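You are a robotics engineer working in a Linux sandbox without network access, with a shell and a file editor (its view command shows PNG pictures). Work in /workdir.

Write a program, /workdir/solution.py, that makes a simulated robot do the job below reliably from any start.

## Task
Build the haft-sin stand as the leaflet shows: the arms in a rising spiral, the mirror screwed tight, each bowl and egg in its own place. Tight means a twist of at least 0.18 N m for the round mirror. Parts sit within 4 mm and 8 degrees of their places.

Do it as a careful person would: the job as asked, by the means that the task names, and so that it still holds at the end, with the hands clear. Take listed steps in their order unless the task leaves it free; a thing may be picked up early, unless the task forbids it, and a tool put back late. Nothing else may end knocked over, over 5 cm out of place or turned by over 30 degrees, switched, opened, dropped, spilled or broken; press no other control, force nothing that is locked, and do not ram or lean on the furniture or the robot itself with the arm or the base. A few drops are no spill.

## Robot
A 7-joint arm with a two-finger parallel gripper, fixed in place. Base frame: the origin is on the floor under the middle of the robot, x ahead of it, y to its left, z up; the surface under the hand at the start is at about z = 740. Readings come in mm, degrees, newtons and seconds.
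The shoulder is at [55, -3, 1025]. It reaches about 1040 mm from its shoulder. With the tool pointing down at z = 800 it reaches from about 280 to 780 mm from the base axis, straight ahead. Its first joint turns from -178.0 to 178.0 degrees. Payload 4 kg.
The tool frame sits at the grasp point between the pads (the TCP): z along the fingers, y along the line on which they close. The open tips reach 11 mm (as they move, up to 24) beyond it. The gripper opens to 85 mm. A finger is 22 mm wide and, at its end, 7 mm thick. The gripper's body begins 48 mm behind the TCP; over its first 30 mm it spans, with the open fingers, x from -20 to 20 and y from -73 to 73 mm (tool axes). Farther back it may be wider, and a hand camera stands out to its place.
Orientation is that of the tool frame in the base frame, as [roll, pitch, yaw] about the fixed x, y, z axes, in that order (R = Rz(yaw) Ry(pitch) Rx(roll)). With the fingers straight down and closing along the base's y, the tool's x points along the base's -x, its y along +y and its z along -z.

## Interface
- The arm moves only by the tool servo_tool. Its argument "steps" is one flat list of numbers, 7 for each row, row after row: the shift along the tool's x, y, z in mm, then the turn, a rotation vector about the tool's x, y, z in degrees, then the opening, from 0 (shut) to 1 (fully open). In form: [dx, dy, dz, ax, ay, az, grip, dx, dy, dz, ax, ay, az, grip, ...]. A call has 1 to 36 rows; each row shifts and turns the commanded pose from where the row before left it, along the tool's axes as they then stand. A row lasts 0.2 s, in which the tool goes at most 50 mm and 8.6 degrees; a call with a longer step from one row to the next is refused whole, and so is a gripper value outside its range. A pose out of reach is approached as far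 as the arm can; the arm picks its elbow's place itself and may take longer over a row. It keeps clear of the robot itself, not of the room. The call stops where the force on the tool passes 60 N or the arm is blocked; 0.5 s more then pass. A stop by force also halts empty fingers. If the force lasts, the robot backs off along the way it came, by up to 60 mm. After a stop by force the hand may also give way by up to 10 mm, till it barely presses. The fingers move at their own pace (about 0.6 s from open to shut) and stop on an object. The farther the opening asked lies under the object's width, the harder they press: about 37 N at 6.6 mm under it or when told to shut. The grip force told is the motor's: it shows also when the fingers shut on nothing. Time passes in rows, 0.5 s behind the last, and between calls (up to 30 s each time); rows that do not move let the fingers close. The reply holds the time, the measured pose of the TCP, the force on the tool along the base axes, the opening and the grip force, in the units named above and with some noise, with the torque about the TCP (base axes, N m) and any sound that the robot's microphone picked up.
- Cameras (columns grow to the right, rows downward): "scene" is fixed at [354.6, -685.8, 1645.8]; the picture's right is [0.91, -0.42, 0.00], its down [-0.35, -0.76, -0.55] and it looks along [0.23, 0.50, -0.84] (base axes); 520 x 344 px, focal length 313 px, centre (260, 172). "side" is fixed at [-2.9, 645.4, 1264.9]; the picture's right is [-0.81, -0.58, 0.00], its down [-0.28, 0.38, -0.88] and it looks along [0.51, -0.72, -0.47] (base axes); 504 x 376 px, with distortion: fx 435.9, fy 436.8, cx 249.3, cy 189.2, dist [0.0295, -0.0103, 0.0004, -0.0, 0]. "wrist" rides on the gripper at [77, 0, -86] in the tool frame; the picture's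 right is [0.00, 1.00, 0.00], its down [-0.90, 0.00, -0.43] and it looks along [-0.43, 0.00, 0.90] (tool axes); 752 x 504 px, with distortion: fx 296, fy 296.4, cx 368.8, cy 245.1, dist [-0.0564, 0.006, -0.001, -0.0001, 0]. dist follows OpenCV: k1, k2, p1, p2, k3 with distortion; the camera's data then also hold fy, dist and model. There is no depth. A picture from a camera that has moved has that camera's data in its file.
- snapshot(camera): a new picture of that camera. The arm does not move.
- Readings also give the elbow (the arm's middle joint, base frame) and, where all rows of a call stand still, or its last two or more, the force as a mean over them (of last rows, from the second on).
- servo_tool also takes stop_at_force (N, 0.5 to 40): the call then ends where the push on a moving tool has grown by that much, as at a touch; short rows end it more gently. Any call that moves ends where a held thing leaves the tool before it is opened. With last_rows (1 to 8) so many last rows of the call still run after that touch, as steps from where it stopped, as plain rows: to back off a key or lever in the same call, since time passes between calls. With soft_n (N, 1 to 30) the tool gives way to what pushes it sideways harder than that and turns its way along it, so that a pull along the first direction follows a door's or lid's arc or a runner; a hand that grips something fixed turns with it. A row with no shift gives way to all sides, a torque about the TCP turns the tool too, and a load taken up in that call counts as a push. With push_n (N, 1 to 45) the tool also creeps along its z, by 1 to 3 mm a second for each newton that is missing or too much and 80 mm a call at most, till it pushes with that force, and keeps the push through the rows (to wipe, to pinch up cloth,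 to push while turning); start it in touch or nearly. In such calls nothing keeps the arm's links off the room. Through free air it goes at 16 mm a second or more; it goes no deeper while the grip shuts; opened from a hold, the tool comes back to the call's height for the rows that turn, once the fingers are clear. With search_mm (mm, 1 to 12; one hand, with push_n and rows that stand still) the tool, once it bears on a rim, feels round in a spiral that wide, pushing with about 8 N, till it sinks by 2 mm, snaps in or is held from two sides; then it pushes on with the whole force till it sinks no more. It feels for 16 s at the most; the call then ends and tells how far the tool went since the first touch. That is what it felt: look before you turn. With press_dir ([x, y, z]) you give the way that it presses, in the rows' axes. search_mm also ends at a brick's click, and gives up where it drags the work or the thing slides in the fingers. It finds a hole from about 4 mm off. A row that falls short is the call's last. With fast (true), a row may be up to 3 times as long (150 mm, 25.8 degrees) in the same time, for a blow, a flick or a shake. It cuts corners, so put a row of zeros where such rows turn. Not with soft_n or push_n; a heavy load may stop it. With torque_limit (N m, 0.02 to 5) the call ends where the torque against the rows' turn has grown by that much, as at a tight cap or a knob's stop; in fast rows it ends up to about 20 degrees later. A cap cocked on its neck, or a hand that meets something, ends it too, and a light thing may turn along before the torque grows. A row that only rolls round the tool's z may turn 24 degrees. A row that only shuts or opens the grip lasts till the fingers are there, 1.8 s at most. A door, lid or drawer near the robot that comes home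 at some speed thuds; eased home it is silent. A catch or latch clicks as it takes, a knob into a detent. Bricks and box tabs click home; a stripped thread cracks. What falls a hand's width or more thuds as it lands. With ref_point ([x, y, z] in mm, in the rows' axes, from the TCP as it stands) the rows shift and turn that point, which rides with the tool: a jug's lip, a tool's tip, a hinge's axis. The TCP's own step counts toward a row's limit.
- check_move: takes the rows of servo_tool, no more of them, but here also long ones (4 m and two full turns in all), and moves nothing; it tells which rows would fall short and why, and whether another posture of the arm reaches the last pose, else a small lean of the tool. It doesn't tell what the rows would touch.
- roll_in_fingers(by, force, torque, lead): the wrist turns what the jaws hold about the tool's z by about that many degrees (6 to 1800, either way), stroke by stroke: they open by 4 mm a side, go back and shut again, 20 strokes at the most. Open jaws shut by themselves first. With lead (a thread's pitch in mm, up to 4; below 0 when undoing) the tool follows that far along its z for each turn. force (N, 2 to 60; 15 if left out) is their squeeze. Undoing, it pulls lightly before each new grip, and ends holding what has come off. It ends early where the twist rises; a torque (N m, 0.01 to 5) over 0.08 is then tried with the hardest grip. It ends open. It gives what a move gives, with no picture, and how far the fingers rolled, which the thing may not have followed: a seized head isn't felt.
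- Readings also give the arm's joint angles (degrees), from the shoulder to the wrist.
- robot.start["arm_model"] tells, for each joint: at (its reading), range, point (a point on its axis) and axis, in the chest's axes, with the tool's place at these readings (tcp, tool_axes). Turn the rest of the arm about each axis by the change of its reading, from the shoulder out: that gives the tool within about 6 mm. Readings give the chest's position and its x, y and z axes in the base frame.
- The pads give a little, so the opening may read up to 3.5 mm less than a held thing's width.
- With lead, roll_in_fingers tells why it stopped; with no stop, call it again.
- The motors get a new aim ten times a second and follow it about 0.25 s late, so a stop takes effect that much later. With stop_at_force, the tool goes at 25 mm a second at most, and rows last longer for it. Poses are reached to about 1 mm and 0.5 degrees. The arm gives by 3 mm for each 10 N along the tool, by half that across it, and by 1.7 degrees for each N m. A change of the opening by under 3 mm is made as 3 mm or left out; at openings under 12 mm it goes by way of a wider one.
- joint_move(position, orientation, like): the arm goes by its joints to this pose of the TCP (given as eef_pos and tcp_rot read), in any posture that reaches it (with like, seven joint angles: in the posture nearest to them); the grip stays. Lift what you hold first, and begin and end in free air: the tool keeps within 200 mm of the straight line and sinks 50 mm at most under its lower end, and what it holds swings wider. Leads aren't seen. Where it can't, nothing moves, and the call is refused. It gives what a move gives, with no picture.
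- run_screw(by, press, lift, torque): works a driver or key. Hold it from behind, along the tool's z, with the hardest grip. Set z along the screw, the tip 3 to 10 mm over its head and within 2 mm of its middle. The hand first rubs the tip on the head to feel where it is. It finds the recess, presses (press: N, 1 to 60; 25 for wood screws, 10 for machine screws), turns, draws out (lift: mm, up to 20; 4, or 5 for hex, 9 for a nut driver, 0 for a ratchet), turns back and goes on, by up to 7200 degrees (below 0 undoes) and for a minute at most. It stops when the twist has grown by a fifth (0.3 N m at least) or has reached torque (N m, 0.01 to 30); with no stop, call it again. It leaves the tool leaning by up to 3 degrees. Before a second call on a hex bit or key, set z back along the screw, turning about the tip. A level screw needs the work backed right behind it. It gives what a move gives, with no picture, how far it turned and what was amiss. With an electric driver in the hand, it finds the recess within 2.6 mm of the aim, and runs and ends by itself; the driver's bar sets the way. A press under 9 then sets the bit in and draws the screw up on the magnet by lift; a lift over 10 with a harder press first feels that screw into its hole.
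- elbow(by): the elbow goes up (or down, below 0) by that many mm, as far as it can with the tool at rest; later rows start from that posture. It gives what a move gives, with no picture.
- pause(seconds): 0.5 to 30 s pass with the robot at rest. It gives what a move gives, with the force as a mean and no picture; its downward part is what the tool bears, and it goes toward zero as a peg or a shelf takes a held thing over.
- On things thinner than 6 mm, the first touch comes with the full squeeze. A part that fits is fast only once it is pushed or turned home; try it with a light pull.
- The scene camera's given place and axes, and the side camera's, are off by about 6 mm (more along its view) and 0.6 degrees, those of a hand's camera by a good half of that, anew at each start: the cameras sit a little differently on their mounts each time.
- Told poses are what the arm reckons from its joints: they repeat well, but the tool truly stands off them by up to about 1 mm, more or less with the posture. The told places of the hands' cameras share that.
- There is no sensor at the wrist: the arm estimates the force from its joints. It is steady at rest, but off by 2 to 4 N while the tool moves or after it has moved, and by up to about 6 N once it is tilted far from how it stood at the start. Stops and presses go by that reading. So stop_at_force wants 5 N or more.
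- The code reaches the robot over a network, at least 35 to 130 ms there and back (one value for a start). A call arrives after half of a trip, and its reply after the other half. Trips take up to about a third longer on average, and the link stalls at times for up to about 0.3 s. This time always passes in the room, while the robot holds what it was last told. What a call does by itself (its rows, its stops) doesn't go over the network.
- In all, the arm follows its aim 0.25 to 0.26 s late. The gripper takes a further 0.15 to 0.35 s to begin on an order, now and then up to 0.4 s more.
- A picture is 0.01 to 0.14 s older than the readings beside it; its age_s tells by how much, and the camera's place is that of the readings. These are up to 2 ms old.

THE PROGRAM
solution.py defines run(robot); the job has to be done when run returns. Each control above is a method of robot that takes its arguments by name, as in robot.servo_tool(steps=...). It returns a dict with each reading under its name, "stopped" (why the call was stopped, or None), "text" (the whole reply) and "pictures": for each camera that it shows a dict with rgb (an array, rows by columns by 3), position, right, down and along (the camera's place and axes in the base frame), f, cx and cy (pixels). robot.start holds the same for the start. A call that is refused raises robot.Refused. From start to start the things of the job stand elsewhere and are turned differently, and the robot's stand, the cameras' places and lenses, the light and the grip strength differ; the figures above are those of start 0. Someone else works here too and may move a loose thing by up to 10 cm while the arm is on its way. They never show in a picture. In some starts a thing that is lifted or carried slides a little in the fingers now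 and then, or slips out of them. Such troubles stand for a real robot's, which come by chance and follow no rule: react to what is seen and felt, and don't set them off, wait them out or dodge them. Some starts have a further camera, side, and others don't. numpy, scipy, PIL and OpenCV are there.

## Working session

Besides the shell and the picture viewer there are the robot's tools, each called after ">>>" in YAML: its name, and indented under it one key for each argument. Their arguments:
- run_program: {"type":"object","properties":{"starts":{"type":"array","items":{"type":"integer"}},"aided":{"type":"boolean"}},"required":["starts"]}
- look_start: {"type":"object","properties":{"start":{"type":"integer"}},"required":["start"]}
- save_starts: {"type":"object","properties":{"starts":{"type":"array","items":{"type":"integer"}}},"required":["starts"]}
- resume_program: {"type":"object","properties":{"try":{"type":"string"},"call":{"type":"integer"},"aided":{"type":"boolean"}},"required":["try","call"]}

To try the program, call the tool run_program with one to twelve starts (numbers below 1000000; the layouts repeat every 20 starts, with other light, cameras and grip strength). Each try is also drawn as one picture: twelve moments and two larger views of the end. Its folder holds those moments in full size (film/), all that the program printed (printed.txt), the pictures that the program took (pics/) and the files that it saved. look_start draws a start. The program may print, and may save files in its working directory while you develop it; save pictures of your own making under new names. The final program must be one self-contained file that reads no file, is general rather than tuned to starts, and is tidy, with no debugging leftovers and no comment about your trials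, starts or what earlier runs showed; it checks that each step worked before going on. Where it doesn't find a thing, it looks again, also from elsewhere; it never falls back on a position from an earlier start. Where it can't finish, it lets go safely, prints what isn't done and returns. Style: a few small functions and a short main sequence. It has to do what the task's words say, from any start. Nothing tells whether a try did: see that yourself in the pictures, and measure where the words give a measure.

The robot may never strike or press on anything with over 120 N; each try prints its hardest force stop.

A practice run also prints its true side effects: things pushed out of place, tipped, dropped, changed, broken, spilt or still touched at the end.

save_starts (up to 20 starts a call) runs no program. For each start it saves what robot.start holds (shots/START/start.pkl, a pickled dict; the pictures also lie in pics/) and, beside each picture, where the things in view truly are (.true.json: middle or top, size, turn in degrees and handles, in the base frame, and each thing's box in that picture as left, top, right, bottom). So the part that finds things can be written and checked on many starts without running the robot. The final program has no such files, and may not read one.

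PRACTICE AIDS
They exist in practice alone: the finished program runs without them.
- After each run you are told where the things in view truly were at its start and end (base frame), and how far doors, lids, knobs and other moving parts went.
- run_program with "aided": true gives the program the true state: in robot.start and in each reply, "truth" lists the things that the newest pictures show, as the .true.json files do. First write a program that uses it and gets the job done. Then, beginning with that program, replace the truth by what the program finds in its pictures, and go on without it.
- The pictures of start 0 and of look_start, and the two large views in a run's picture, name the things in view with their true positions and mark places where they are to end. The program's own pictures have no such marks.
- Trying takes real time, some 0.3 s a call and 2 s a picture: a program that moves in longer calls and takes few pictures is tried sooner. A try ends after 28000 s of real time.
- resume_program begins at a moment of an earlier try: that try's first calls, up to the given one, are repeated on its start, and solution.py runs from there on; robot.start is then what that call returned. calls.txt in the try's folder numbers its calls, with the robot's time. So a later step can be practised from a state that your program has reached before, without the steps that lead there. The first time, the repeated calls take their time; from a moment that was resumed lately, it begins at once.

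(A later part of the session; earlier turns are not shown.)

```bash
cd /workdir; sed -n 900,1345p solution.py
```

```text
        for shape, kind in (ARM, self.arms), (EGG, self.eggs), (BOWL, self.bowls), (MIRROR, [self.mirror]):
            loose = [part for part in kind if not part.placed]
            hints = [shape.spot(part.pose) for part in loose if part.pose is not None and not part.on_tray()]
            if loose:
                self.find_standing(views, shape, loose)
            for part in loose:
                if known and part.pose is not None and all(apart(part.pose, old) > 5 for old in stood):
                    hints.insert(0, shape.spot(part.pose))
                    part.pose = None
            if missing := [part for part in loose if part.pose is None]:
                self.find_stray(views + close, missing, hints)
                self.tell_apart(views, loose)


# ---------------------------------------------------------------- planning a grasp

@dataclass
class Grasp:
    tool: np.ndarray  # the tool's pose in the frame of the part
    width: float
    gap: float


def grasp(pinch, side=0, lean=0, depth=None):
    """The grasp with the hand's camera toward this side of the part, and its fingers swung that way by lean."""
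    rotation, depth = pointing(side, lean), depth or pinch.depth
    z = max(pinch.z, 1.5 - depth * rotation[2, 2] + 11 * abs(rotation[2, 0]))
    tcp = [pinch.x, 0, z] + (depth - tip_reach(pinch.width)) * rotation[:, 2]
    return Grasp(frame(tcp, rotation), pinch.width, pinch.gap)


def grasps(shape):
    """The grasps with which a part can be put in its place."""
    pinch = shape.pinches[0]
    if shape is ARM:
        return [grasp(pinch, side, lean) for side in (0, 180) for lean in range(-40, 41, 5)]
    if shape is MIRROR:
        return [grasp(pinch)]
    return [grasp(pinch, 0, lean, depth) for depth in (None, 6) for lean in range(-24, 25, 6)]


def spare_grasps(shape):
    """Further grasps, for a part that has fallen over or lies in a tight corner."""
    if shape is ARM:
        return [grasp(*way) for way in product(shape.pinches[1:], range(0, 360, 20), range(-40, 41, 20))]
    leans = range(50 if shape is MIRROR else 0, 180, 10)
    return [grasp(pinch, 90, sign * lean, 5) for pinch, lean, sign in product(shape.pinches, leans, (-1, 1))]


def run_in(part, pose):
    """From how high above this pose the part has to come straight down; it may have to clear the post."""
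    return max(17, 895 - pose[2, 3]) if part.shape in (ARM, MIRROR) and pose[2, 3] > 774 else 22


def awkwardness(scene, part, pose, hold):
    """The cost of holding the part at this pose and of going straight up from there; inf if it can't be done."""
    hand, tool = scene.hand, pose @ hold.tool
    if tool[2, 2] > -0.45 or not hand.can_leave(tool, run_in(part, pose)):
        return np.inf
    points, solids = hand_points(hold.gap), scene.solids(part, tool)
    shut = apply(tool, hand_points(hold.width))
    under = max(0, part.shape.lowest(pose) + 1 - shut[:, 2].min())
    if under > 3 or scene.off_slab(np.vstack([shut, apply(tool, points)])) < 1:
        return np.inf
    way = [hand.eased(lifted(tool, height)) for height in (0, 30, 70, 120)]
    room = min(apply(tool, points[points[:, 2] < -45])[:, 2].min() - SLAB,
               *(clearance(apply(p, points), solids) for p in way))
    overhang = (points @ tool[:3, :3].T @ (-scene.base.pose[:3, 0] - 0.36 * UP)).max()  # toward the leaflet
    leaning = 180 - tilt(tool) + norm(change_between(tool, way[-1])[3:])
    return np.inf if room < 1 else max(0, 9 - room) ** 2 + 30 * under + 0.3 * (max(0, overhang - 35) + leaning)


def cheapest(options):
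    return min(options, key=lambda option: option[0], default=(np.inf, None))


def easiest(scene, part, pose, hold, yaw=0):
    """The cost and the pose of the easiest among the turns of the part that come to the same.

    Other things being equal, it is the one that has the hand nearest to this yaw.
    """
    poses = [pose @ upright(0, 0, 0, spin) for spin in range(0, 360, max(10, part.shape.turns.stop))]
    return cheapest((awkwardness(scene, part, p, hold) + 0.005 * abs(scene.hand.polar(p @ hold.tool)[5] - yaw), p)
                    for p in poses)


def costs(scene, parts, goals):
    """For each part, goal and grasp the cost of the move; a shallow grasp costs more."""
    holds = grasps(parts[0].shape)
    picks = [[easiest(scene, part, part.pose, hold)[0] for hold in holds] for part in parts]
    puts = [[easiest(scene, parts[0], goal, hold)[0] for hold in holds] for goal in goals]
    return np.array(picks)[:, None] + np.array(puts) + [6 * hold.tool[2, 3] for hold in holds]


def parking(scene, part, hold):
    """The cost and the pose of the best way to set a part down on the tray.

    From a small tilt it settles on its foot. If it can't be turned that far at once, it is laid down with its top
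    aslant toward the robot, for the next grasp.
    """
    shape, options = part.shape, []
    turns = product((0, 180), [0]) if shape is ARM else product(range(0, 360, 30), (0, -10, 10, -75, 75))
    for angles, spot in product(turns, scene.spots):
        pose = spot @ frame([0, 0, 0], turn("ZX", angles)) @ frame([-shape.pinches[0].x, 0, 0])
        pose = lifted(pose, TRAY - shape.lowest(pose))
        radius, azimuth = scene.hand.polar(spot)[:2]
        if tilt(pose @ hold.tool) > 117 and scene.room(part, pose) > 6:
            extra = 0.1 * abs(radius - 520) + 3 * abs(angles[1]) + 50 * abs(pose[:3, 2] @ unit(azimuth) + 0.6)
            options.append((awkwardness(scene, part, pose, hold) + extra, pose))
    return cheapest(options)


def rescue(scene, part):
    """The cost and the grasp of the best way to get a part onto the tray, however it lies."""
    picks = [(easiest(scene, part, part.pose, hold)[0] + extra, hold)
             for kind, extra in ((grasps, 0), (spare_grasps, 10)) for hold in kind(part.shape)]
    return cheapest((cost + parking(scene, part, hold)[0], hold) for cost, hold in picks if np.isfinite(cost))


# ---------------------------------------------------------------- handling the parts

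class Handler:
    """Picks parts up, carries them and sets them down."""

    def __init__(self, robot):
        self.hand = Hand(robot)
        self.scene = Scene(self.hand)
        self.look = self.scene.eye.look
        self.holding, self.hold = None, None  # the part in the fingers, and the grasp as last measured
        self.tried = []                       # parts and their grasps; a new try prefers another grasp

    def locate(self, part, views):
        score, pose = best_fit(views, part.shape, [part.pose], lattice(6 / len(views)))
        part.pose = pose if support(views[-1:], part.shape, pose) > 0.33 else None
        if part.pose is None:
            raise Trouble(f"{part.name} is not where it was")

    def pick(self, part, hold, yaw=0):
        """Comes down on the part in stages, with a look at each, and grips it."""
        hand = self.hand
        part.pose = easiest(self.scene, part, part.pose, hold, yaw)[1]
        hand.jaws(85)
        hand.travel(lifted(part.pose @ hold.tool, 85))
        views = [self.look()]
        self.locate(part, views)
        hand.jaws(hold.gap)
        for height in 48, 0:
            hand.slide(lifted(part.pose @ hold.tool, height), 4, stop_at_force=10)
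            views.append(self.look())
            self.locate(part, views)
        tool = part.pose @ hold.tool
        if apart(hand.pose, tool) > 9:
            raise Trouble(f"the fingers do not get down to {part.name}")
        hand.expect(hand.slide(lifted(tool, max(0, hand.pose[2, 3] - tool[2, 3] - 1.5)), 1))
        self.grip(part, hold)
        self.holding = part
        if part.shape is ARM and part.on_tray():
            self.scene.spots.append(ARM.middle(part.pose))

    def grip(self, part, hold):
        self.hand.jaws(0)
        if abs(self.hand.width - hold.width) > 3.5:
            raise Trouble(f"the fingers did not get {part.name}")
        self.hold = hold

    def check_grip(self):
        if abs(self.hand.width - self.hold.width) > 5:
            raise Trouble(f"{self.holding.name} has slipped")

    def check_hold(self):
        """Measures how the upright part lies in the fingers, and gives the picture."""
        part, view = self.holding, self.look()
        pose, pivot = view.tool @ inv(self.hold.tool), part.shape.middle(np.eye(4))
        self.check_grip()
        fits = []
        for shift, swing in ((1.5, 0), (1.5, 5)) if part.shape is ARM else ((0, 0), (1.5, 0)):  # the likelier first
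            slips = [pose @ pivot @ nudge([0, 0, z, 0, 5 * k, 0]) @ inv(pivot)
                     for z in np.arange(-14, 3, 1.5) for k in range(-swing, swing + 1)]
            play = shift, 0.5, 1.5, 0, swing, 0
            fits.append(best_fit([view], part.shape, slips, lattice(2 * shift), play, starts=4))
        score, part.pose = fits[int(fits[1][0] > fits[0][0] + 0.05)]
        if score < 0.28:
            raise Trouble(f"{part.name} is not held well")
        self.hold = replace(self.hold, tool=inv(part.pose) @ view.tool)
        return view

    def carry(self, goal):
        """Takes the held part to this pose, over the table and as low as the things on the way allow."""
        hand, part, tool = self.hand, self.holding, goal @ self.hold.tool
        body = np.vstack([hand_points(self.hold.width), apply(inv(self.hold.tool), part.shape.edges[0, ::10])])
        solids, margin = self.scene.solids(part, tool, np.inf), 30 if self.scene.arms[0].placed else 110
        first, last = hand.polar(hand.pose), hand.polar(tool)
        bend = first + (last - first) * (0.3 if first[0] < last[0] else 0.7)
        bend = [min(bend[0], 660), bend[1], min(first[2], last[2])]
        way = hand.route([first, np.r_[bend, first[3:]], np.r_[bend, last[3:]], last], [50, 5, np.inf, 20, 25, 40])
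        for _ in range(2):
            way = [lifted(pose, headroom(apply(hand.eased(pose), body), solids, margin)) for pose in way]
        heights = [max(pose[2, 3] for pose in way[max(0, k - 1):k + 2]) for k in range(len(way))]
        hand.rise(heights[0])
        for pose, height in zip(way[1:], heights[1:]):
            self.check_grip()
            hand.fly(lifted(pose, height - pose[2, 3]))
        hand.expect(hand.slide(tool, stop_at_force=14))

    def lower(self, goal, beyond=6):
        """Lowers the held part slowly till it bears on something; gives how far that is above the goal."""
        hand, tool = self.hand, goal @ self.hold.tool
        while (above := hand.pose[2, 3] - tool[2, 3]) > -beyond:
            stage = above - 34 if above > 46 else 12 if above > 23 else min(above, 0) - 12
            if not hand.slide(lifted(tool, stage), 1, stop_at_force=9):
                break
        self.check_grip()
        return hand.pose[2, 3] - tool[2, 3]

    def let_go(self, rise=60):
        self.holding = None
        self.hand.jaws(self.hold.gap)
        self.hand.expect(self.hand.slide(lifted(self.hand.pose, rise), 10))

    def set_down(self):
        """Puts the held part on a free spot of the tray."""
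        part = self.holding
        cost, pose = parking(self.scene, part, self.hold)
        if np.isinf(cost):
            raise Trouble(f"there is no spot to set {part.name} down")
        self.carry(lifted(pose, 25))
        self.lower(pose, 50)
        part.pose = pose
        self.let_go()

    def move_to_tray(self, part):
        """Takes a part that has fallen, or lies too far off, to a handier spot; or first one that hems it in."""
        near = [p for p in self.scene.known(self.scene.base) if not p.placed and apart(p.pose, part.pose) < 100]
        for mover in sorted(near, key=lambda p: apart(p.pose, part.pose)):
            cost, hold = rescue(self.scene, mover)
            if np.isfinite(cost):
                self.pick(mover, hold)
                self.set_down()
                return
        raise Trouble(f"there is no way to grasp {part.name}")

    def fetch(self, part, goal):
        """Picks the part up in a grasp that suits the goal; if there is none, it is first set down nearer."""
        if part.pose is None:
            raise Trouble(f"{part.name} is not to be seen")
        options = costs(self.scene, [part], [goal])[0, 0]
        if np.isinf(options.min()):
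            self.move_to_tray(part)
            options = costs(self.scene, [part], [goal])[0, 0]
        if np.isinf(options.min()):
            raise Trouble(f"there is no way to put {part.name} in its place")
        choice = np.argmin([cost + 8 * self.tried.count((part, k)) for k, cost in enumerate(options)])
        self.tried.append((part, choice))
        hold = grasps(part.shape)[choice]
        self.pick(part, hold, self.hand.polar(easiest(self.scene, part, goal, hold)[1] @ hold.tool)[5])

    def clear_hand(self):
        """Sets down what is still held, on the tray or else on what is under it, and raises the open hand."""
        hand = self.hand
        hand.rest()
        if self.holding and hand.width > 3:
            if abs(hand.width - self.hold.width) > 5:  # caught at another place, so it may hang this much lower
                self.hold = Grasp(lifted(self.hold.tool, 45), hand.width, min(85, hand.width + 20))
            with suppress(Trouble):
                self.set_down()
        if self.holding and hand.width > 3:
            hand.slide(lifted(hand.pose, TABLE - hand.pose[2, 3]), 8, stop_at_force=9)
        self.holding = None
        if not hand.opening:
            hand.jaws(min(85, hand.width + 20))
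        hand.rise(TRANSIT)
        hand.jaws(85)


# ---------------------------------------------------------------- building the stand

class Builder(Handler):
    """Puts the parts together."""

    def __init__(self, robot):
        super().__init__(robot)
        self.tight = False
        self.twists = []  # as read while the mirror is turned; it turns freely for most of them

    def wiggle(self, goal):
        """Eases an egg's foot past the rim of its hole in small loops; pressed on the rim, it would swing aside."""
        hand, tool, t = self.hand, goal @ self.hold.tool, np.linspace(0, 1, 71)
        loops = unit(7 * 360 * t) * [1.9, 0.9, 0] * np.minimum(1, 7 * (1 - t))[:, None]
        poses = [lifted(tool, height) @ frame(shift) for height, shift in zip(12.5 - 7 * t, loops)]
        rows = [change_between(a, b) for a, b in zip(poses, poses[1:])]
        hand.expect(hand.slide(poses[0], 2) and hand.servo(rows[:35]) and hand.servo(rows[35:]))

    def insert(self, place):
        """Brings the held part to a place, given in the frame of the base, and seats it."""
        hand, part, base = self.hand, self.holding, self.scene.base
        rise = run_in(part, base.pose @ place)
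        self.carry(lifted(base.pose @ place, rise))
        self.scene.check_base(self.check_hold())
        goal = base.pose @ place
        for _ in range(2):
            hand.expect(hand.slide(lifted(goal @ self.hold.tool, rise), 2))
        if part.shape is ARM:
            hand.slide(lifted(goal @ self.hold.tool, rise - 30), 1, stop_at_force=9)
            self.check_hold()
            if tilt(part.pose) > 5:
                raise Trouble("an arm catches on the post")
        if part.shape is EGG:
            self.wiggle(goal)
        for _ in range(3):
            if self.lower(goal) < 4.5:
                self.holding, part.pose = None, base.pose @ place
                return
            hand.servo([[0] * 6] * 3, push_n=8, search_mm=4, press_dir=(-hand.pose[2, :3]).tolist())
            found = hand.pose @ inv(self.hold.tool)
            if part.shape is EGG:  # it swings between the pads, so the hand goes back to set it upright
                hand.slide(lifted(goal @ self.hold.tool, found[2, 3] - goal[2, 3] + 2), 1)
            else:
                goal[:2, 3] = found[:2, 3]
        raise Trouble(f"{part.name} does not go home")

    def add(self, part, place):
        """Takes a part to its place on the stand, and looks whether it sits there."""
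        base = self.scene.base
        self.fetch(part, base.pose @ place)
        self.insert(inv(base.pose) @ easiest(self.scene, part, base.pose @ place, self.hold)[1])
        self.let_go()
        score, pose = best_fit([self.look()], part.shape, [part.pose], lattice(part.shape.askew), (2, 2, 0, 0, 0, 3))
        part.placed = score > 0.3 and apart(pose, part.pose) < 3.5
        if not part.placed:
            raise Trouble(f"{part.name} does not sit in its place")

    def add_arm(self, level):
        """The arm for this level is chosen so that the remaining ones are within reach, too."""
        scene, places = self.scene, [upright(0, 0, 36 + 14 * k, k * 360 / 7) for k in range(level, 7)]
        arms = scene.arms[level:]
        if any(arm.pose is None for arm in arms):
            raise Trouble("an arm is not to be seen")
        table = costs(scene, arms, [scene.base.pose @ place for place in places]).min(2)
        arm = arms[linear_sum_assignment(np.minimum(table, 1000 - np.arange(len(arms))).T)[1][0]]
        scene.arms.remove(arm)
        scene.arms.insert(level, arm)
        self.add(arm, places[0])

    def wound_back(self, pose):
        """Of the mirror's two alike poses, the one from which the wrist can turn it clockwise the farther."""
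        yaw = self.hand.polar(pose @ grasps(MIRROR)[0].tool)[5]
        return pose if -15 < yaw <= 165 else pose @ upright(0, 0, 0, 180)

    def stroke(self):
        """Turns the mirror clockwise by up to half a turn; True if the twist rises by 0.4 N m, or stays high."""
        hand, twists = self.hand, self.twists
        left, step = min(180, hand.polar(hand.pose)[5] + 165), 30
        while left > 1:
            step = min(step, left)
            hand.expect(hand.servo([[0, 0, 0, 0, 0, step / 4]] * 4, push_n=4))
            left -= step
            free, twist = np.median(twists) if len(twists) > 8 else np.inf, hand.twist(3)
            twists.append(hand.twist(10) if twist > free + 0.15 else twist)
            if twists[-1] > free + 0.4 or np.mean(twists[-5:]) > free + 0.25:
                return True
            step = 8 if twists[-1] > free + 0.15 else 30
        return False

    def leave_mirror(self):
        """Lets go, rises clear of the disc, and looks by how much the mirror has lagged behind the fingers."""
        mirror, gripped = self.scene.mirror, self.hand.pose @ inv(self.hold.tool)
        foot = upright(*self.scene.base.pose[:2, 3], TABLE + 135.5, heading(gripped[:, 0]))
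        self.let_go(82)
        poses = [foot @ upright(0, 0, 0, lag) for lag in range(-10, 51, 5)]
        score, pose = best_fit([self.look()], MIRROR, poses, play=(1, 1, 1, 0, 0, 10))
        _, _, rise, _, _, lag = change_between(foot, pose)
        mirror.pose, mirror.placed = foot @ upright(0, 0, np.clip(rise, -2, 2), lag), score > 0.3
        if not mirror.placed:
            raise Trouble("the mirror is not on the post")
        return lag

    def regrip_mirror(self):
        hand, mirror, hold = self.hand, self.scene.mirror, grasps(MIRROR)[0]
        tool = self.wound_back(mirror.pose) @ hold.tool
        hand.travel(lifted(tool, 82), tool[2, 3] + 82)
        hand.jaws(hold.gap)
        hand.expect(hand.slide(tool, 4, stop_at_force=10))
        self.grip(mirror, hold)

    def add_mirror(self):
        """Sets the mirror on the stud and screws it down.

        It counts as tight on two signs in a row: the twist has risen, or the fingers have slipped round it.
        """
        mirror, base, signs = self.scene.mirror, self.scene.base, 0
        for _ in range(16):
            if mirror.placed:
                self.regrip_mirror()
            else:
                goal = self.wound_back(base.pose @ upright(0, 0, 138, 168))  # so that it ends facing the front
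                self.fetch(mirror, goal)
                self.insert(inv(base.pose) @ goal)
            new = self.stroke() + int(self.leave_mirror() > 15)
            signs = signs + new if new else 0
            if signs > 1:
                self.tight = True
                return
        raise Trouble("the mirror does not get tight")

    def build(self):
        """Does what is still to do, in the leaflet's order."""
        scene = self.scene
        for level in range(7):
            if not scene.arms[level].placed:
                self.add_arm(level)
        if not self.tight:
            self.add_mirror()
            scene.inspect()
        for part in scene.bowls + scene.eggs:
            if not part.placed:
                self.add(part, scene.place_of(part))
        scene.inspect()

    def work(self):
        """One round: a look at everything, then a stray part is brought back or the building goes on."""
        self.clear_hand()
        self.scene.find_all()
        strays = [p for p in self.scene.known(self.scene.base) if not p.placed and not p.on_tray()]
        if strays:
            self.move_to_tray(max(strays, key=lambda part: part.pose[2, 3]))
        else:
            self.build()

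    def undone(self):
        missing = [f"{part.name} is not in place" for part in self.scene.parts if not part.placed]
        return list(dict.fromkeys(missing)) + ["the mirror is not tight"] * (not self.tight)


def run(robot):
    builder = Builder(robot)
    for _ in range(ROUNDS):
        try:
            builder.work()
            if not builder.undone():
                print("The stand is built.")
                return
        except (Trouble, robot.Refused) as trouble:
            print("Trouble:", trouble)
    with suppress(Trouble, robot.Refused):
        builder.clear_hand()
    print("Not done:", "; ".join(builder.undone()) or "the last look at the stand failed")
```

>>> run_program:
  starts: [100,101,102,103,104,105,106,107,108,109]
  aided: false

```text
start 100: the program ran to its end; ended at 2436 s after 1287 calls; force stops 0; side effects: none; picture: runs/052_start100/film.png
truly, at the start (base frame, mm): marble base middle [578.0, -100.0, 814.0], turned -88.0 degrees; ring arm middle [412.0, 252.0, 753.0], turned 180.0 degrees; ring arm middle [410.0, 189.0, 753.0], turned 0.0 degrees; ring arm middle [412.0, 126.0, 753.0], turned 180.0 degrees; ring arm middle [410.0, 315.0, 753.0], turned 0.0 degrees; ring arm middle [577.0, 315.0, 753.0], turned 180.0 degrees; ring arm middle [574.0, 252.0, 753.0], turned 0.0 degrees; ring arm middle [576.0, 188.0, 753.0], turned 180.0 degrees; small bowl of garlic middle [582.0, -464.0, 776.0], turned -85.0 degrees; small bowl of wheat sprouts middle [487.0, -386.0, 774.0], turned -85.0 degrees; small bowl of samanu pudding middle [566.0, -292.0, 762.0], turned -85.0 degrees; small bowl of senjed berries middle [391.0, -308.0, 766.0], turned -85.0 degrees; small bowl of apple middle [495.0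, -472.0, 776.0], turned -85.0 degrees; small bowl of sumac middle [574.0, -378.0, 766.0], turned -85.0 degrees; small bowl of coins middle [479.0, -300.0, 764.0], turned -85.0 degrees; red painted egg middle [330.0, -432.0, 773.0], turned -85.0 degrees
truly, at the end (base frame, mm): marble base middle [579.0, -100.0, 814.0], turned -88.0 degrees; ring arm middle [603.0, -134.0, 797.0], turned -126.0 degrees; ring arm middle [585.0, -100.0, 783.0], turned -177.0 degrees; ring arm middle [638.0, -56.0, 853.0], turned 77.0 degrees; ring arm middle [669.0, -116.0, 825.0], turned -23.0 degrees; ring arm middle [640.0, -140.0, 811.0], turned -75.0 degrees; ring arm middle [667.0, -78.0, 839.0], turned 27.0 degrees; ring arm middle [601.0, -65.0, 867.0], turned 130.0 degrees; small bowl of garlic middle [704.0, -131.0, 853.0], turned -83.0 degrees; small bowl of wheat sprouts middle [547.0, -101.0, 809.0], turned 7.0 degrees; small bowl of samanu pudding middle [581.0, -165.0, 811.0], turned -73.0 degrees; small bowl of senjed berries middle [650.0, -178.0, 829.0], turned 57.0 degrees; small bowl of apple middle [701.0, -61.0, 867.0], turned -142.0 degrees; small bowl of sumac middle [646.0, -18.0, 871.0], turned -52.0 degrees; small bowl of coins middle [576.0, -35.0, 883.0], turned -123.0 degrees; red painted egg middle [489.0, -34.0, 779.0], turned 178.0 degrees
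The stand is built.

start 101: the program ran to its end; ended at 2535 s after 1301 calls; force stops 0; side effects: none; picture: runs/052_start101/film.png
truly, at the start (base frame, mm): marble base middle [460.0, 453.0, 814.0], turned -49.0 degrees; ring arm middle [117.0, 606.0, 753.0], turned -137.0 degrees; ring arm middle [158.0, 558.0, 753.0], turned 43.0 degrees; ring arm middle [203.0, 514.0, 753.0], turned -137.0 degrees; ring arm middle [72.0, 651.0, 753.0], turned 43.0 degrees; ring arm middle [193.0, 764.0, 753.0], turned -137.0 degrees; ring arm middle [235.0, 717.0, 753.0], turned 43.0 degrees; ring arm middle [280.0, 672.0, 753.0], turned -137.0 degrees; small bowl of garlic middle [771.0, 198.0, 776.0], turned -45.0 degrees; small bowl of wheat sprouts middle [648.0, 198.0, 774.0], turned -45.0 degrees; small bowl of samanu pudding middle [650.0, 321.0, 762.0], turned -45.0 degrees; small bowl of senjed berries middle [524.0, 198.0, 766.0], turned -45.0 degrees; small bowl of apple middle [708.0, 136.0, 776.0], turned -45.0 degrees; small bowl of sumac middle [710.0, 260.0, 766.0], turned -45.0 degrees; small bowl of coins middle [587.0, 259.0, 764.0], turned -45.0 degrees; red painted egg middle [556.0, 63.0, 773.0], turned -45.0 degrees
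truly, at the end (base frame, mm): marble base middle [460.0, 453.0, 814.0], turned -50.0 degrees; ring arm middle [500.0, 442.0, 797.0], turned -88.0 degrees; ring arm middle [517.0, 525.0, 839.0], turned 64.0 degrees; ring arm middle [480.0, 525.0, 853.0], turned 115.0 degrees; ring arm middle [541.0, 495.0, 825.0], turned 14.0 degrees; ring arm middle [465.0, 457.0, 783.0], turned -139.0 degrees; ring arm middle [533.0, 459.0, 811.0], turned -37.0 degrees; ring arm middle [456.0, 495.0, 867.0], turned 166.0 degrees; small bowl of garlic middle [579.0, 504.0, 853.0], turned -45.0 degrees; small bowl of wheat sprouts middle [437.0, 432.0, 809.0], turned -25.0 degrees; small bowl of samanu pudding middle [501.0, 403.0, 811.0], turned 95.0 degrees; small bowl of senjed berries middle [564.0, 436.0, 829.0], turned -35.0 degrees; small bowl of apple middle [534.0, 560.0, 867.0], turned -95.0 degrees; small bowl of sumac middle [464.0, 559.0, 871.0], turned -65.0 degrees; small bowl of coins middle [419.0, 504.0, 883.0], turned -35.0 degrees; red painted egg middle [349.0, 449.0, 779.0], turned -145.0 degrees
The stand is built.

start 102: the program ran to its end; ended at 2739 s after 1423 calls; force stops 0; side effects: none; picture: runs/052_start102/film.png
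truly, at the start (base frame, mm): marble base middle [381.0, 480.0, 814.0], turned -69.0 degrees; ring arm middle [29.0, 612.0, 753.0], turned -136.0 degrees; ring arm middle [70.0, 565.0, 753.0], turned 44.0 degrees; ring arm middle [116.0, 521.0, 753.0], turned -136.0 degrees; ring arm middle [-17.0, 657.0, 753.0], turned 44.0 degrees; ring arm middle [104.0, 771.0, 753.0], turned -136.0 degrees; ring arm middle [146.0, 724.0, 753.0], turned 44.0 degrees; ring arm middle [191.0, 680.0, 753.0], turned -136.0 degrees; small bowl of garlic middle [663.0, 214.0, 776.0], turned -44.0 degrees; small bowl of wheat sprouts middle [540.0, 211.0, 774.0], turned -44.0 degrees; small bowl of samanu pudding middle [540.0, 335.0, 762.0], turned -44.0 degrees; small bowl of senjed berries middle [417.0, 209.0, 766.0], turned -44.0 degrees; small bowl of apple middle [602.0, 151.0, 776.0], turned -44.0 degrees; small bowl of sumac middle [602.0, 274.0, 766.0], turned -44.0 degrees; small bowl of coins middle [478.0, 272.0, 764.0], turned -44.0 degrees; red painted egg middle [451.0, 75.0, 773.0], turned -44.0 degrees
truly, at the end (base frame, mm): marble base middle [382.0, 480.0, 814.0], turned -69.0 degrees; ring arm middle [391.0, 522.0, 867.0], turned 147.0 degrees; ring arm middle [423.0, 542.0, 853.0], turned 96.0 degrees; ring arm middle [459.0, 530.0, 839.0], turned 45.0 degrees; ring arm middle [472.0, 494.0, 825.0], turned -5.0 degrees; ring arm middle [388.0, 483.0, 783.0], turned -159.0 degrees; ring arm middle [453.0, 462.0, 811.0], turned -56.0 degrees; ring arm middle [415.0, 457.0, 797.0], turned -107.0 degrees; small bowl of garlic middle [509.0, 490.0, 853.0], turned 17.0 degrees; small bowl of wheat sprouts middle [352.0, 468.0, 809.0], turned 42.0 degrees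; small bowl of samanu pudding middle [404.0, 420.0, 811.0], turned -33.0 degrees; small bowl of senjed berries middle [474.0, 431.0, 829.0], turned -33.0 degrees; small bowl of apple middle [486.0, 557.0, 867.0], turned -63.0 degrees; small bowl of sumac middle [419.0, 580.0, 871.0], turned -63.0 degrees; small bowl of coins middle [360.0, 543.0, 883.0], turned -43.0 degrees; red painted egg middle [275.0, 514.0, 779.0], turned -74.0 degrees
Trouble: an arm does not go home
The stand is built.

start 103: the program ran to its end; ended at 4698 s after 2270 calls; force stops 0; side effects: none; picture: runs/052_start103/film.png
truly, at the start (base frame, mm): marble base middle [569.0, 92.0, 814.0], turned -88.0 degrees; ring arm middle [382.0, 438.0, 753.0], turned -172.0 degrees; ring arm middle [388.0, 375.0, 753.0], turned 8.0 degrees; ring arm middle [400.0, 313.0, 753.0], turned -172.0 degrees; ring arm middle [370.0, 500.0, 753.0], turned 8.0 degrees; ring arm middle [535.0, 524.0, 753.0], turned -172.0 degrees; ring arm middle [542.0, 461.0, 753.0], turned 8.0 degrees; ring arm middle [553.0, 398.0, 753.0], turned -172.0 degrees; small bowl of garlic middle [568.0, -298.0, 776.0], turned -90.0 degrees; small bowl of wheat sprouts middle [480.0, -211.0, 774.0], turned -90.0 degrees; small bowl of samanu pudding middle [569.0, -125.0, 762.0], turned -90.0 degrees; small bowl of senjed berries middle [393.0, -124.0, 766.0], turned -90.0 degrees; small bowl of apple middle [480.0, -298.0, 776.0], turned -90.0 degrees; small bowl of sumac middle [568.0, -212.0, 766.0], turned -90.0 degrees; small bowl of coins middle [481.0, -125.0, 764.0], turned -90.0 degrees; red painted egg middle [320.0, -242.0, 773.0], turned -90.0 degrees
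truly, at the end (base frame, mm): marble base middle [576.0, 146.0, 814.0], turned -87.0 degrees; ring arm middle [638.0, 107.0, 811.0], turned -74.0 degrees; ring arm middle [666.0, 131.0, 825.0], turned -23.0 degrees; ring arm middle [635.0, 191.0, 853.0], turned 78.0 degrees; ring arm middle [582.0, 146.0, 783.0], turned -177.0 degrees; ring arm middle [601.0, 113.0, 797.0], turned -125.0 degrees; ring arm middle [665.0, 169.0, 839.0], turned 28.0 degrees; ring arm middle [598.0, 182.0, 867.0], turned 130.0 degrees; small bowl of garlic middle [701.0, 117.0, 853.0], turned -78.0 degrees; small bowl of wheat sprouts middle [544.0, 143.0, 809.0], turned 122.0 degrees; small bowl of samanu pudding middle [579.0, 81.0, 811.0], turned -68.0 degrees; small bowl of senjed berries middle [648.0, 70.0, 829.0], turned -128.0 degrees; small bowl of apple middle [698.0, 186.0, 867.0], turned -147.0 degrees; small bowl of sumac middle [642.0, 229.0, 871.0], turned -107.0 degrees; small bowl of coins middle [574.0, 211.0, 883.0], turned -77.0 degrees; red painted egg middle [486.0, 211.0, 779.0], turned -178.0 degrees
Trouble: the base has moved while it was measured
Trouble: an arm is not to be seen
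Trouble: an arm is not to be seen
Trouble: an arm is not to be seen
Trouble: an arm is not to be seen
Trouble: an arm is not to be seen
Trouble: an arm is not to be seen
The stand is built.

start 104: the program ran to its end; ended at 2562 s after 1336 calls; force stops 0; side effects: none; picture: runs/052_start104/film.png
truly, at the start (base frame, mm): marble base middle [558.0, -91.0, 814.0], turned -100.0 degrees; ring arm middle [390.0, 284.0, 753.0], turned -179.0 degrees; ring arm middle [389.0, 220.0, 753.0], turned 1.0 degrees; ring arm middle [392.0, 157.0, 753.0], turned -179.0 degrees; ring arm middle [386.0, 347.0, 753.0], turned 1.0 degrees; ring arm middle [552.0, 350.0, 753.0], turned -179.0 degrees; ring arm middle [551.0, 287.0, 753.0], turned 1.0 degrees; ring arm middle [555.0, 224.0, 753.0], turned -179.0 degrees; small bowl of garlic middle [579.0, -508.0, 776.0], turned -92.0 degrees; small bowl of wheat sprouts middle [494.0, -418.0, 774.0], turned -92.0 degrees; small bowl of samanu pudding middle [585.0, -335.0, 762.0], turned -92.0 degrees; small bowl of senjed berries middle [409.0, -329.0, 766.0], turned -92.0 degrees; small bowl of apple middle [491.0, -505.0, 776.0], turned -92.0 degrees; small bowl of sumac middle [582.0, -421.0, 766.0], turned -92.0 degrees; small bowl of coins middle [497.0, -332.0, 764.0], turned -92.0 degrees; red painted egg middle [333.0, -444.0, 773.0], turned -92.0 degrees
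truly, at the end (base frame, mm): marble base middle [558.0, -90.0, 814.0], turned -101.0 degrees; ring arm middle [610.0, -143.0, 811.0], turned -88.0 degrees; ring arm middle [643.0, -126.0, 825.0], turned -37.0 degrees; ring arm middle [626.0, -60.0, 853.0], turned 65.0 degrees; ring arm middle [565.0, -92.0, 783.0], turned 170.0 degrees; ring arm middle [575.0, -128.0, 797.0], turned -139.0 degrees; ring arm middle [650.0, -89.0, 839.0], turned 13.0 degrees; ring arm middle [587.0, -61.0, 867.0], turned 117.0 degrees; small bowl of garlic middle [674.0, -149.0, 853.0], turned -32.0 degrees; small bowl of wheat sprouts middle [528.0, -84.0, 809.0], turned 107.0 degrees; small bowl of samanu pudding middle [546.0, -153.0, 811.0], turned 48.0 degrees; small bowl of senjed berries middle [611.0, -181.0, 829.0], turned -133.0 degrees; small bowl of apple middle [688.0, -80.0, 867.0], turned -152.0 degrees; small bowl of sumac middle [643.0, -25.0, 871.0], turned 78.0 degrees; small bowl of coins middle [570.0, -26.0, 883.0], turned -132.0 degrees; red painted egg middle [485.0, -7.0, 779.0], turned -121.0 degrees
The stand is built.

start 105: the program ran to its end; ended at 2439 s after 1292 calls; force stops 0; side effects: none; picture: runs/052_start105/film.png
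truly, at the start (base frame, mm): marble base middle [435.0, 533.0, 814.0], turned -51.0 degrees; ring arm middle [53.0, 645.0, 753.0], turned -139.0 degrees; ring arm middle [93.0, 596.0, 753.0], turned 41.0 degrees; ring arm middle [136.0, 549.0, 753.0], turned -139.0 degrees; ring arm middle [10.0, 692.0, 753.0], turned 41.0 degrees; ring arm middle [137.0, 800.0, 753.0], turned -139.0 degrees; ring arm middle [176.0, 751.0, 753.0], turned 41.0 degrees; ring arm middle [219.0, 704.0, 753.0], turned -139.0 degrees; small bowl of garlic middle [712.0, 247.0, 776.0], turned -49.0 degrees; small bowl of wheat sprouts middle [588.0, 254.0, 774.0], turned -49.0 degrees; small bowl of samanu pudding middle [598.0, 377.0, 762.0], turned -49.0 degrees; small bowl of senjed berries middle [465.0, 262.0, 766.0], turned -49.0 degrees; small bowl of apple middle [645.0, 189.0, 776.0], turned -49.0 degrees; small bowl of sumac middle [655.0, 312.0, 766.0], turned -49.0 degrees; small bowl of coins middle [532.0, 320.0, 764.0], turned -49.0 degrees; red painted egg middle [488.0, 126.0, 773.0], turned -49.0 degrees
truly, at the end (base frame, mm): marble base middle [435.0, 533.0, 814.0], turned -51.0 degrees; ring arm middle [475.0, 521.0, 797.0], turned -90.0 degrees; ring arm middle [517.0, 574.0, 825.0], turned 13.0 degrees; ring arm middle [493.0, 604.0, 839.0], turned 64.0 degrees; ring arm middle [509.0, 537.0, 811.0], turned -38.0 degrees; ring arm middle [440.0, 537.0, 783.0], turned -141.0 degrees; ring arm middle [456.0, 604.0, 853.0], turned 114.0 degrees; ring arm middle [432.0, 574.0, 867.0], turned 166.0 degrees; small bowl of garlic middle [554.0, 583.0, 853.0], turned -51.0 degrees; small bowl of wheat sprouts middle [411.0, 513.0, 809.0], turned 40.0 degrees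; small bowl of samanu pudding middle [476.0, 483.0, 811.0], turned -30.0 degrees; small bowl of senjed berries middle [539.0, 514.0, 829.0], turned -30.0 degrees; small bowl of apple middle [510.0, 638.0, 867.0], turned -10.0 degrees; small bowl of sumac middle [440.0, 639.0, 871.0], turned -71.0 degrees; small bowl of coins middle [395.0, 584.0, 883.0], turned -51.0 degrees; red painted egg middle [324.0, 533.0, 779.0], turned -141.0 degrees
The stand is built.

start 106: the program ran to its end; ended at 2938 s after 1514 calls; force stops 0; side effects: none; picture: runs/052_start106/film.png
truly, at the start (base frame, mm): marble base middle [420.0, 443.0, 814.0], turned -41.0 degrees; ring arm middle [82.0, 589.0, 753.0], turned -144.0 degrees; ring arm middle [116.0, 536.0, 753.0], turned 36.0 degrees; ring arm middle [155.0, 486.0, 753.0], turned -144.0 degrees; ring arm middle [43.0, 639.0, 753.0], turned 36.0 degrees; ring arm middle [178.0, 736.0, 753.0], turned -144.0 degrees; ring arm middle [213.0, 683.0, 753.0], turned 36.0 degrees; ring arm middle [252.0, 633.0, 753.0], turned -144.0 degrees; small bowl of garlic middle [725.0, 175.0, 776.0], turned -41.0 degrees; small bowl of wheat sprouts middle [602.0, 166.0, 774.0], turned -41.0 degrees; small bowl of samanu pudding middle [595.0, 289.0, 762.0], turned -41.0 degrees; small bowl of senjed berries middle [479.0, 156.0, 766.0], turned -41.0 degrees; small bowl of apple middle [667.0, 109.0, 776.0], turned -41.0 degrees; small bowl of sumac middle [660.0, 232.0, 766.0], turned -41.0 degrees; small bowl of coins middle [537.0, 223.0, 764.0], turned -41.0 degrees; red painted egg middle [521.0, 24.0, 773.0], turned -41.0 degrees
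truly, at the end (base frame, mm): marble base middle [420.0, 443.0, 814.0], turned -42.0 degrees; ring arm middle [429.0, 517.0, 853.0], turned 123.0 degrees; ring arm middle [466.0, 522.0, 839.0], turned 73.0 degrees; ring arm middle [409.0, 484.0, 867.0], turned 175.0 degrees; ring arm middle [424.0, 448.0, 783.0], turned -131.0 degrees; ring arm middle [460.0, 437.0, 797.0], turned -80.0 degrees; ring arm middle [493.0, 496.0, 825.0], turned 22.0 degrees; ring arm middle [491.0, 459.0, 811.0], turned -29.0 degrees; small bowl of garlic middle [529.0, 511.0, 853.0], turned -33.0 degrees; small bowl of wheat sprouts middle [399.0, 419.0, 809.0], turned 166.0 degrees; small bowl of samanu pudding middle [466.0, 400.0, 811.0], turned 97.0 degrees; small bowl of senjed berries middle [524.0, 440.0, 829.0], turned -62.0 degrees; small bowl of apple middle [477.0, 558.0, 867.0], turned -102.0 degrees; small bowl of sumac middle [408.0, 549.0, 871.0], turned -63.0 degrees; small bowl of coins middle [371.0, 487.0, 883.0], turned -75.0 degrees; red painted egg middle [311.0, 423.0, 779.0], turned -133.0 degrees
Trouble: a move was stopped (stopped in row 3: the held thing left the tool; the commanded pose is now the measured one)
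Trouble: coins is not where it was
The stand is built.

start 107: the program ran to its end; ended at 2538 s after 1356 calls; force stops 0; side effects: none; picture: runs/052_start107/film.png
truly, at the start (base frame, mm): marble base middle [423.0, 468.0, 814.0], turned -34.0 degrees; ring arm middle [107.0, 600.0, 753.0], turned -133.0 degrees; ring arm middle [152.0, 555.0, 753.0], turned 47.0 degrees; ring arm middle [200.0, 514.0, 753.0], turned -133.0 degrees; ring arm middle [59.0, 641.0, 753.0], turned 47.0 degrees; ring arm middle [172.0, 763.0, 753.0], turned -133.0 degrees; ring arm middle [217.0, 718.0, 753.0], turned 47.0 degrees; ring arm middle [265.0, 677.0, 753.0], turned -133.0 degrees; small bowl of garlic middle [738.0, 224.0, 776.0], turned -41.0 degrees; small bowl of wheat sprouts middle [615.0, 214.0, 774.0], turned -41.0 degrees; small bowl of samanu pudding middle [607.0, 338.0, 762.0], turned -41.0 degrees; small bowl of senjed berries middle [492.0, 204.0, 766.0], turned -41.0 degrees; small bowl of apple middle [680.0, 158.0, 776.0], turned -41.0 degrees; small bowl of sumac middle [672.0, 281.0, 766.0], turned -41.0 degrees; small bowl of coins middle [550.0, 271.0, 764.0], turned -41.0 degrees; red painted egg middle [534.0, 73.0, 773.0], turned -41.0 degrees
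truly, at the end (base frame, mm): marble base middle [423.0, 468.0, 814.0], turned -34.0 degrees; ring arm middle [463.0, 467.0, 797.0], turned -74.0 degrees; ring arm middle [459.0, 552.0, 839.0], turned 80.0 degrees; ring arm middle [423.0, 543.0, 853.0], turned 130.0 degrees; ring arm middle [490.0, 530.0, 825.0], turned 28.0 degrees; ring arm middle [426.0, 474.0, 783.0], turned -125.0 degrees; ring arm middle [492.0, 493.0, 811.0], turned -23.0 degrees; ring arm middle [407.0, 508.0, 867.0], turned -179.0 degrees; small bowl of garlic middle [523.0, 549.0, 853.0], turned -35.0 degrees; small bowl of wheat sprouts middle [404.0, 443.0, 809.0], turned -15.0 degrees; small bowl of samanu pudding middle [474.0, 431.0, 811.0], turned -25.0 degrees; small bowl of senjed berries middle [527.0, 477.0, 829.0], turned 94.0 degrees; small bowl of apple middle [466.0, 590.0, 867.0], turned -106.0 degrees; small bowl of sumac middle [398.0, 572.0, 871.0], turned -65.0 degrees; small bowl of coins middle [369.0, 507.0, 883.0], turned -86.0 degrees; red painted egg middle [317.0, 436.0, 779.0], turned -126.0 degrees
The stand is built.

start 108: the program ran to its end; ended at 2757 s after 1427 calls; force stops 0; side effects: none; picture: runs/052_start108/film.png
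truly, at the start (base frame, mm): marble base middle [425.0, 512.0, 814.0], turned -47.0 degrees; ring arm middle [65.0, 679.0, 753.0], turned -145.0 degrees; ring arm middle [99.0, 626.0, 753.0], turned 35.0 degrees; ring arm middle [137.0, 575.0, 753.0], turned -145.0 degrees; ring arm middle [27.0, 730.0, 753.0], turned 35.0 degrees; ring arm middle [163.0, 824.0, 753.0], turned -145.0 degrees; ring arm middle [197.0, 771.0, 753.0], turned 35.0 degrees; ring arm middle [236.0, 721.0, 753.0], turned -145.0 degrees; small bowl of garlic middle [711.0, 248.0, 776.0], turned -41.0 degrees; small bowl of wheat sprouts middle [588.0, 239.0, 774.0], turned -41.0 degrees; small bowl of samanu pudding middle [581.0, 362.0, 762.0], turned -41.0 degrees; small bowl of senjed berries middle [465.0, 229.0, 766.0], turned -41.0 degrees; small bowl of apple middle [653.0, 182.0, 776.0], turned -41.0 degrees; small bowl of sumac middle [646.0, 305.0, 766.0], turned -41.0 degrees; small bowl of coins middle [523.0, 295.0, 764.0], turned -41.0 degrees; red painted egg middle [507.0, 97.0, 773.0], turned -41.0 degrees
truly, at the end (base frame, mm): marble base middle [425.0, 512.0, 814.0], turned -47.0 degrees; ring arm middle [440.0, 584.0, 853.0], turned 118.0 degrees; ring arm middle [498.0, 522.0, 811.0], turned -34.0 degrees; ring arm middle [418.0, 553.0, 867.0], turned 170.0 degrees; ring arm middle [503.0, 559.0, 825.0], turned 17.0 degrees; ring arm middle [465.0, 502.0, 797.0], turned -85.0 degrees; ring arm middle [478.0, 586.0, 839.0], turned 67.0 degrees; ring arm middle [430.0, 516.0, 783.0], turned -136.0 degrees; small bowl of garlic middle [540.0, 570.0, 853.0], turned -48.0 degrees; small bowl of wheat sprouts middle [402.0, 489.0, 809.0], turned -128.0 degrees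; small bowl of samanu pudding middle [469.0, 464.0, 811.0], turned -37.0 degrees; small bowl of senjed berries middle [529.0, 501.0, 829.0], turned -28.0 degrees; small bowl of apple middle [493.0, 622.0, 867.0], turned -88.0 degrees; small bowl of sumac middle [423.0, 617.0, 871.0], turned -58.0 degrees; small bowl of coins middle [381.0, 560.0, 883.0], turned -76.0 degrees; red painted egg middle [314.0, 502.0, 779.0], turned -58.0 degrees
Trouble: coins is not where it was
The stand is built.

start 109: the program ran to its end; ended at 2818 s after 1516 calls; force stops 0; side effects: none; picture: runs/052_start109/film.png
truly, at the start (base frame, mm): marble base middle [540.0, 21.0, 814.0], turned -101.0 degrees; ring arm middle [397.0, 333.0, 753.0], turned 180.0 degrees; ring arm middle [395.0, 270.0, 753.0], turned 0.0 degrees; ring arm middle [397.0, 207.0, 753.0], turned 180.0 degrees; ring arm middle [395.0, 397.0, 753.0], turned 0.0 degrees; ring arm middle [561.0, 396.0, 753.0], turned 180.0 degrees; ring arm middle [559.0, 333.0, 753.0], turned 0.0 degrees; ring arm middle [561.0, 270.0, 753.0], turned 180.0 degrees; small bowl of garlic middle [585.0, -395.0, 776.0], turned -90.0 degrees; small bowl of wheat sprouts middle [497.0, -308.0, 774.0], turned -90.0 degrees; small bowl of samanu pudding middle [585.0, -222.0, 762.0], turned -90.0 degrees; small bowl of senjed berries middle [409.0, -222.0, 766.0], turned -90.0 degrees; small bowl of apple middle [497.0, -395.0, 776.0], turned -90.0 degrees; small bowl of sumac middle [585.0, -308.0, 766.0], turned -90.0 degrees; small bowl of coins middle [497.0, -222.0, 764.0], turned -90.0 degrees; red painted egg middle [337.0, -340.0, 773.0], turned -90.0 degrees
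truly, at the end (base frame, mm): marble base middle [540.0, 22.0, 814.0], turned -102.0 degrees; ring arm middle [590.0, -32.0, 811.0], turned -89.0 degrees; ring arm middle [632.0, 21.0, 839.0], turned 12.0 degrees; ring arm middle [555.0, -16.0, 797.0], turned -140.0 degrees; ring arm middle [623.0, -15.0, 825.0], turned -38.0 degrees; ring arm middle [608.0, 51.0, 853.0], turned 64.0 degrees; ring arm middle [546.0, 21.0, 783.0], turned 168.0 degrees; ring arm middle [570.0, 51.0, 867.0], turned 115.0 degrees; small bowl of garlic middle [654.0, -39.0, 853.0], turned -92.0 degrees; small bowl of wheat sprouts middle [509.0, 28.0, 809.0], turned -2.0 degrees; small bowl of samanu pudding middle [526.0, -40.0, 811.0], turned 22.0 degrees; small bowl of senjed berries middle [590.0, -69.0, 829.0], turned -132.0 degrees; small bowl of apple middle [669.0, 30.0, 867.0], turned -152.0 degrees; small bowl of sumac middle [626.0, 85.0, 871.0], turned -102.0 degrees; small bowl of coins middle [555.0, 86.0, 883.0], turned -82.0 degrees; red painted egg middle [469.0, 108.0, 779.0], turned -119.0 degrees
Trouble: a move was stopped (the held thing left the tool; the commanded pose is now the measured one)
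The stand is built.
```

```bash
cd /workdir/dev; cat w39.py | cut -c1-200; echo ------; cat ver.py | cut -c1-200; ls ../runs/052_start103 | head -30; ls ../runs/052_start103/pics | wc -l
```

```text
from ver import *
import io, contextlib
from multiprocessing import Pool
def one(run):
    with contextlib.redirect_stdout(io.StringIO()): sc,vs=measure(run)
    eye=vs[0].eye; fs=files(run); B=sc.base.pose; lines=[run]
    for k,egg in enumerate(sc.eggs):
        goal=B@sc.place_of(egg); v=sc.from_above(vs,goal); o=[]
        for sh in lattice(0),lattice(6):
            s,p=best_fit(v,EGG,[goal],sh,play=(2,2,0,0,0,5)); o.append('%.2f %.1f'%(s,apart(p,goal)))
        s,p=best_fit(v,EGG,[goal@nudge([0,0,0,a,c,0]) for a in range(-12,13,4) for c in range(-12,13,4)],play=(.7,.7,.5,8,8,0)); o.append('tilt %.2f %.1f'%(s,tilt(p)))
        sc.move_stand(B)
        for e in sc.eggs[k+1:]: e.pose=upright(0,0,0)
        h=view(eye,fs[-21+5*k],35); egg.pose=lifted(goal,22)
        with contextlib.redirect_stdout(io.StringIO()),contextlib.suppress(Trouble): sc.check_base(h)
        g2=sc.base.pose@sc.place_of(egg); a=view(eye,fs[-20+5*k],44); o.append('|')
        for sh in lattice(0),lattice(6):
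            s,p=best_fit([a],EGG,[g2],sh,play=(2,2,0,0,0,3)); o.append('%.2f %.1f'%(s,apart(p,g2)))
        s,p=best_fit([a],EGG,[g2@nudge([0,0,0,x,c,0]) for x in range(-12,13,4) for c in range(-12,13,4)],play=(.7,.7,.5,8,8,0)); o.append('tilt %.2f %.1f'%(s,tilt(p)))
        sc.base.pose=B
        for p in sc.parts[7:]:
            if p in sc.eggs: p.pose=B@sc.place_of(p)
        for j,arm in enumerate(sc.arms): arm.pose=B@upright(0,0,36+14*j,j*360/7)
        for p in sc.parts[7:]: p.pose=B@sc.place_of(p)
        lines.append('   %-6s '%egg.name[:-4]+'  '.join(o))
    return '\n'.join(lines)
if __name__=='__main__':
    for r in Pool(2).imap(one,sys.argv[1:]): print(r,flush=True)
------
from plan20 import *
def measure(run,verbose=False):
    layout=int(run.split('start')[1])%20
    b=scene_of(layout); sc=b.scene; eye=Eye0(); fs=files(run)
    sv=[view(eye,f) for f in fs[1:13]]; near=[view(eye,f) for f in fs[13:20]]
    s,B=best_fit(near,BASE,[sc.base.pose],lattice(6),reaches=(8,6,4,2.5,1.5))
    B=fit(near,BASE,B,reaches=(8,6,4,2.5,1.5,1.5),mount=True); s0=support(near,BASE,B); B0=B
    vs=[view(eye,f,44) for f in fs[-4:]]
    sc.base.pose=B
    def put():
        for k,a in enumerate(sc.arms): a.pose=sc.base.pose@upright(0,0,36+14*k,k*360/7); a.placed=True
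        for p in sc.parts[7:]: p.pose=sc.base.pose@sc.place_of(p); p.placed=True
    put(); s,B=best_fit([v.behind(sc.known()) for v in vs],BASE,[B@upright(0,0,0,a) for a in range(-12,13,2)],lattice(6))
    if s<.6: s,B=search([v.behind([]) for v in vs],BASE,20)[0]
    sc.base.pose=B; put()
    print(run,'base',round(s0,2),round(s,2),change_between(B0,B)[[0,1,5]].round(1))
    out=[]
    for p in [sc.mirror]+sc.eggs+(sc.bowls if verbose else []):
        v=sc.from_above(vs,p.pose); mid=frame([0,0,28])
        starts=[p.pose@upright(0,0,0,y) for y in p.shape.turns] if p is sc.mirror else [p.pose@nudge([0,0,0,a,c,0]) for a in (-10,0,10) for c in (-10,0,10)]
        s,q=best_fit(v,p.shape,starts,play=(3,3,3,10,10,5),starts=3)
        d=change_between(p.pose,q); m=(inv(p.pose)@q@mid)[:3,3]-[0,0,28]
        out.append('%s %.2f mid %s tilt %.0f'%(p.name[:10],s,m.round(1).tolist(),tilt(q)))
    print('   '+' | '.join(out),flush=True)
    return sc,vs
if __name__=='__main__':
    for run in sys.argv[1:]: measure(run)
calls.txt
film
film.png
pics
printed.txt
solution.py
624
```

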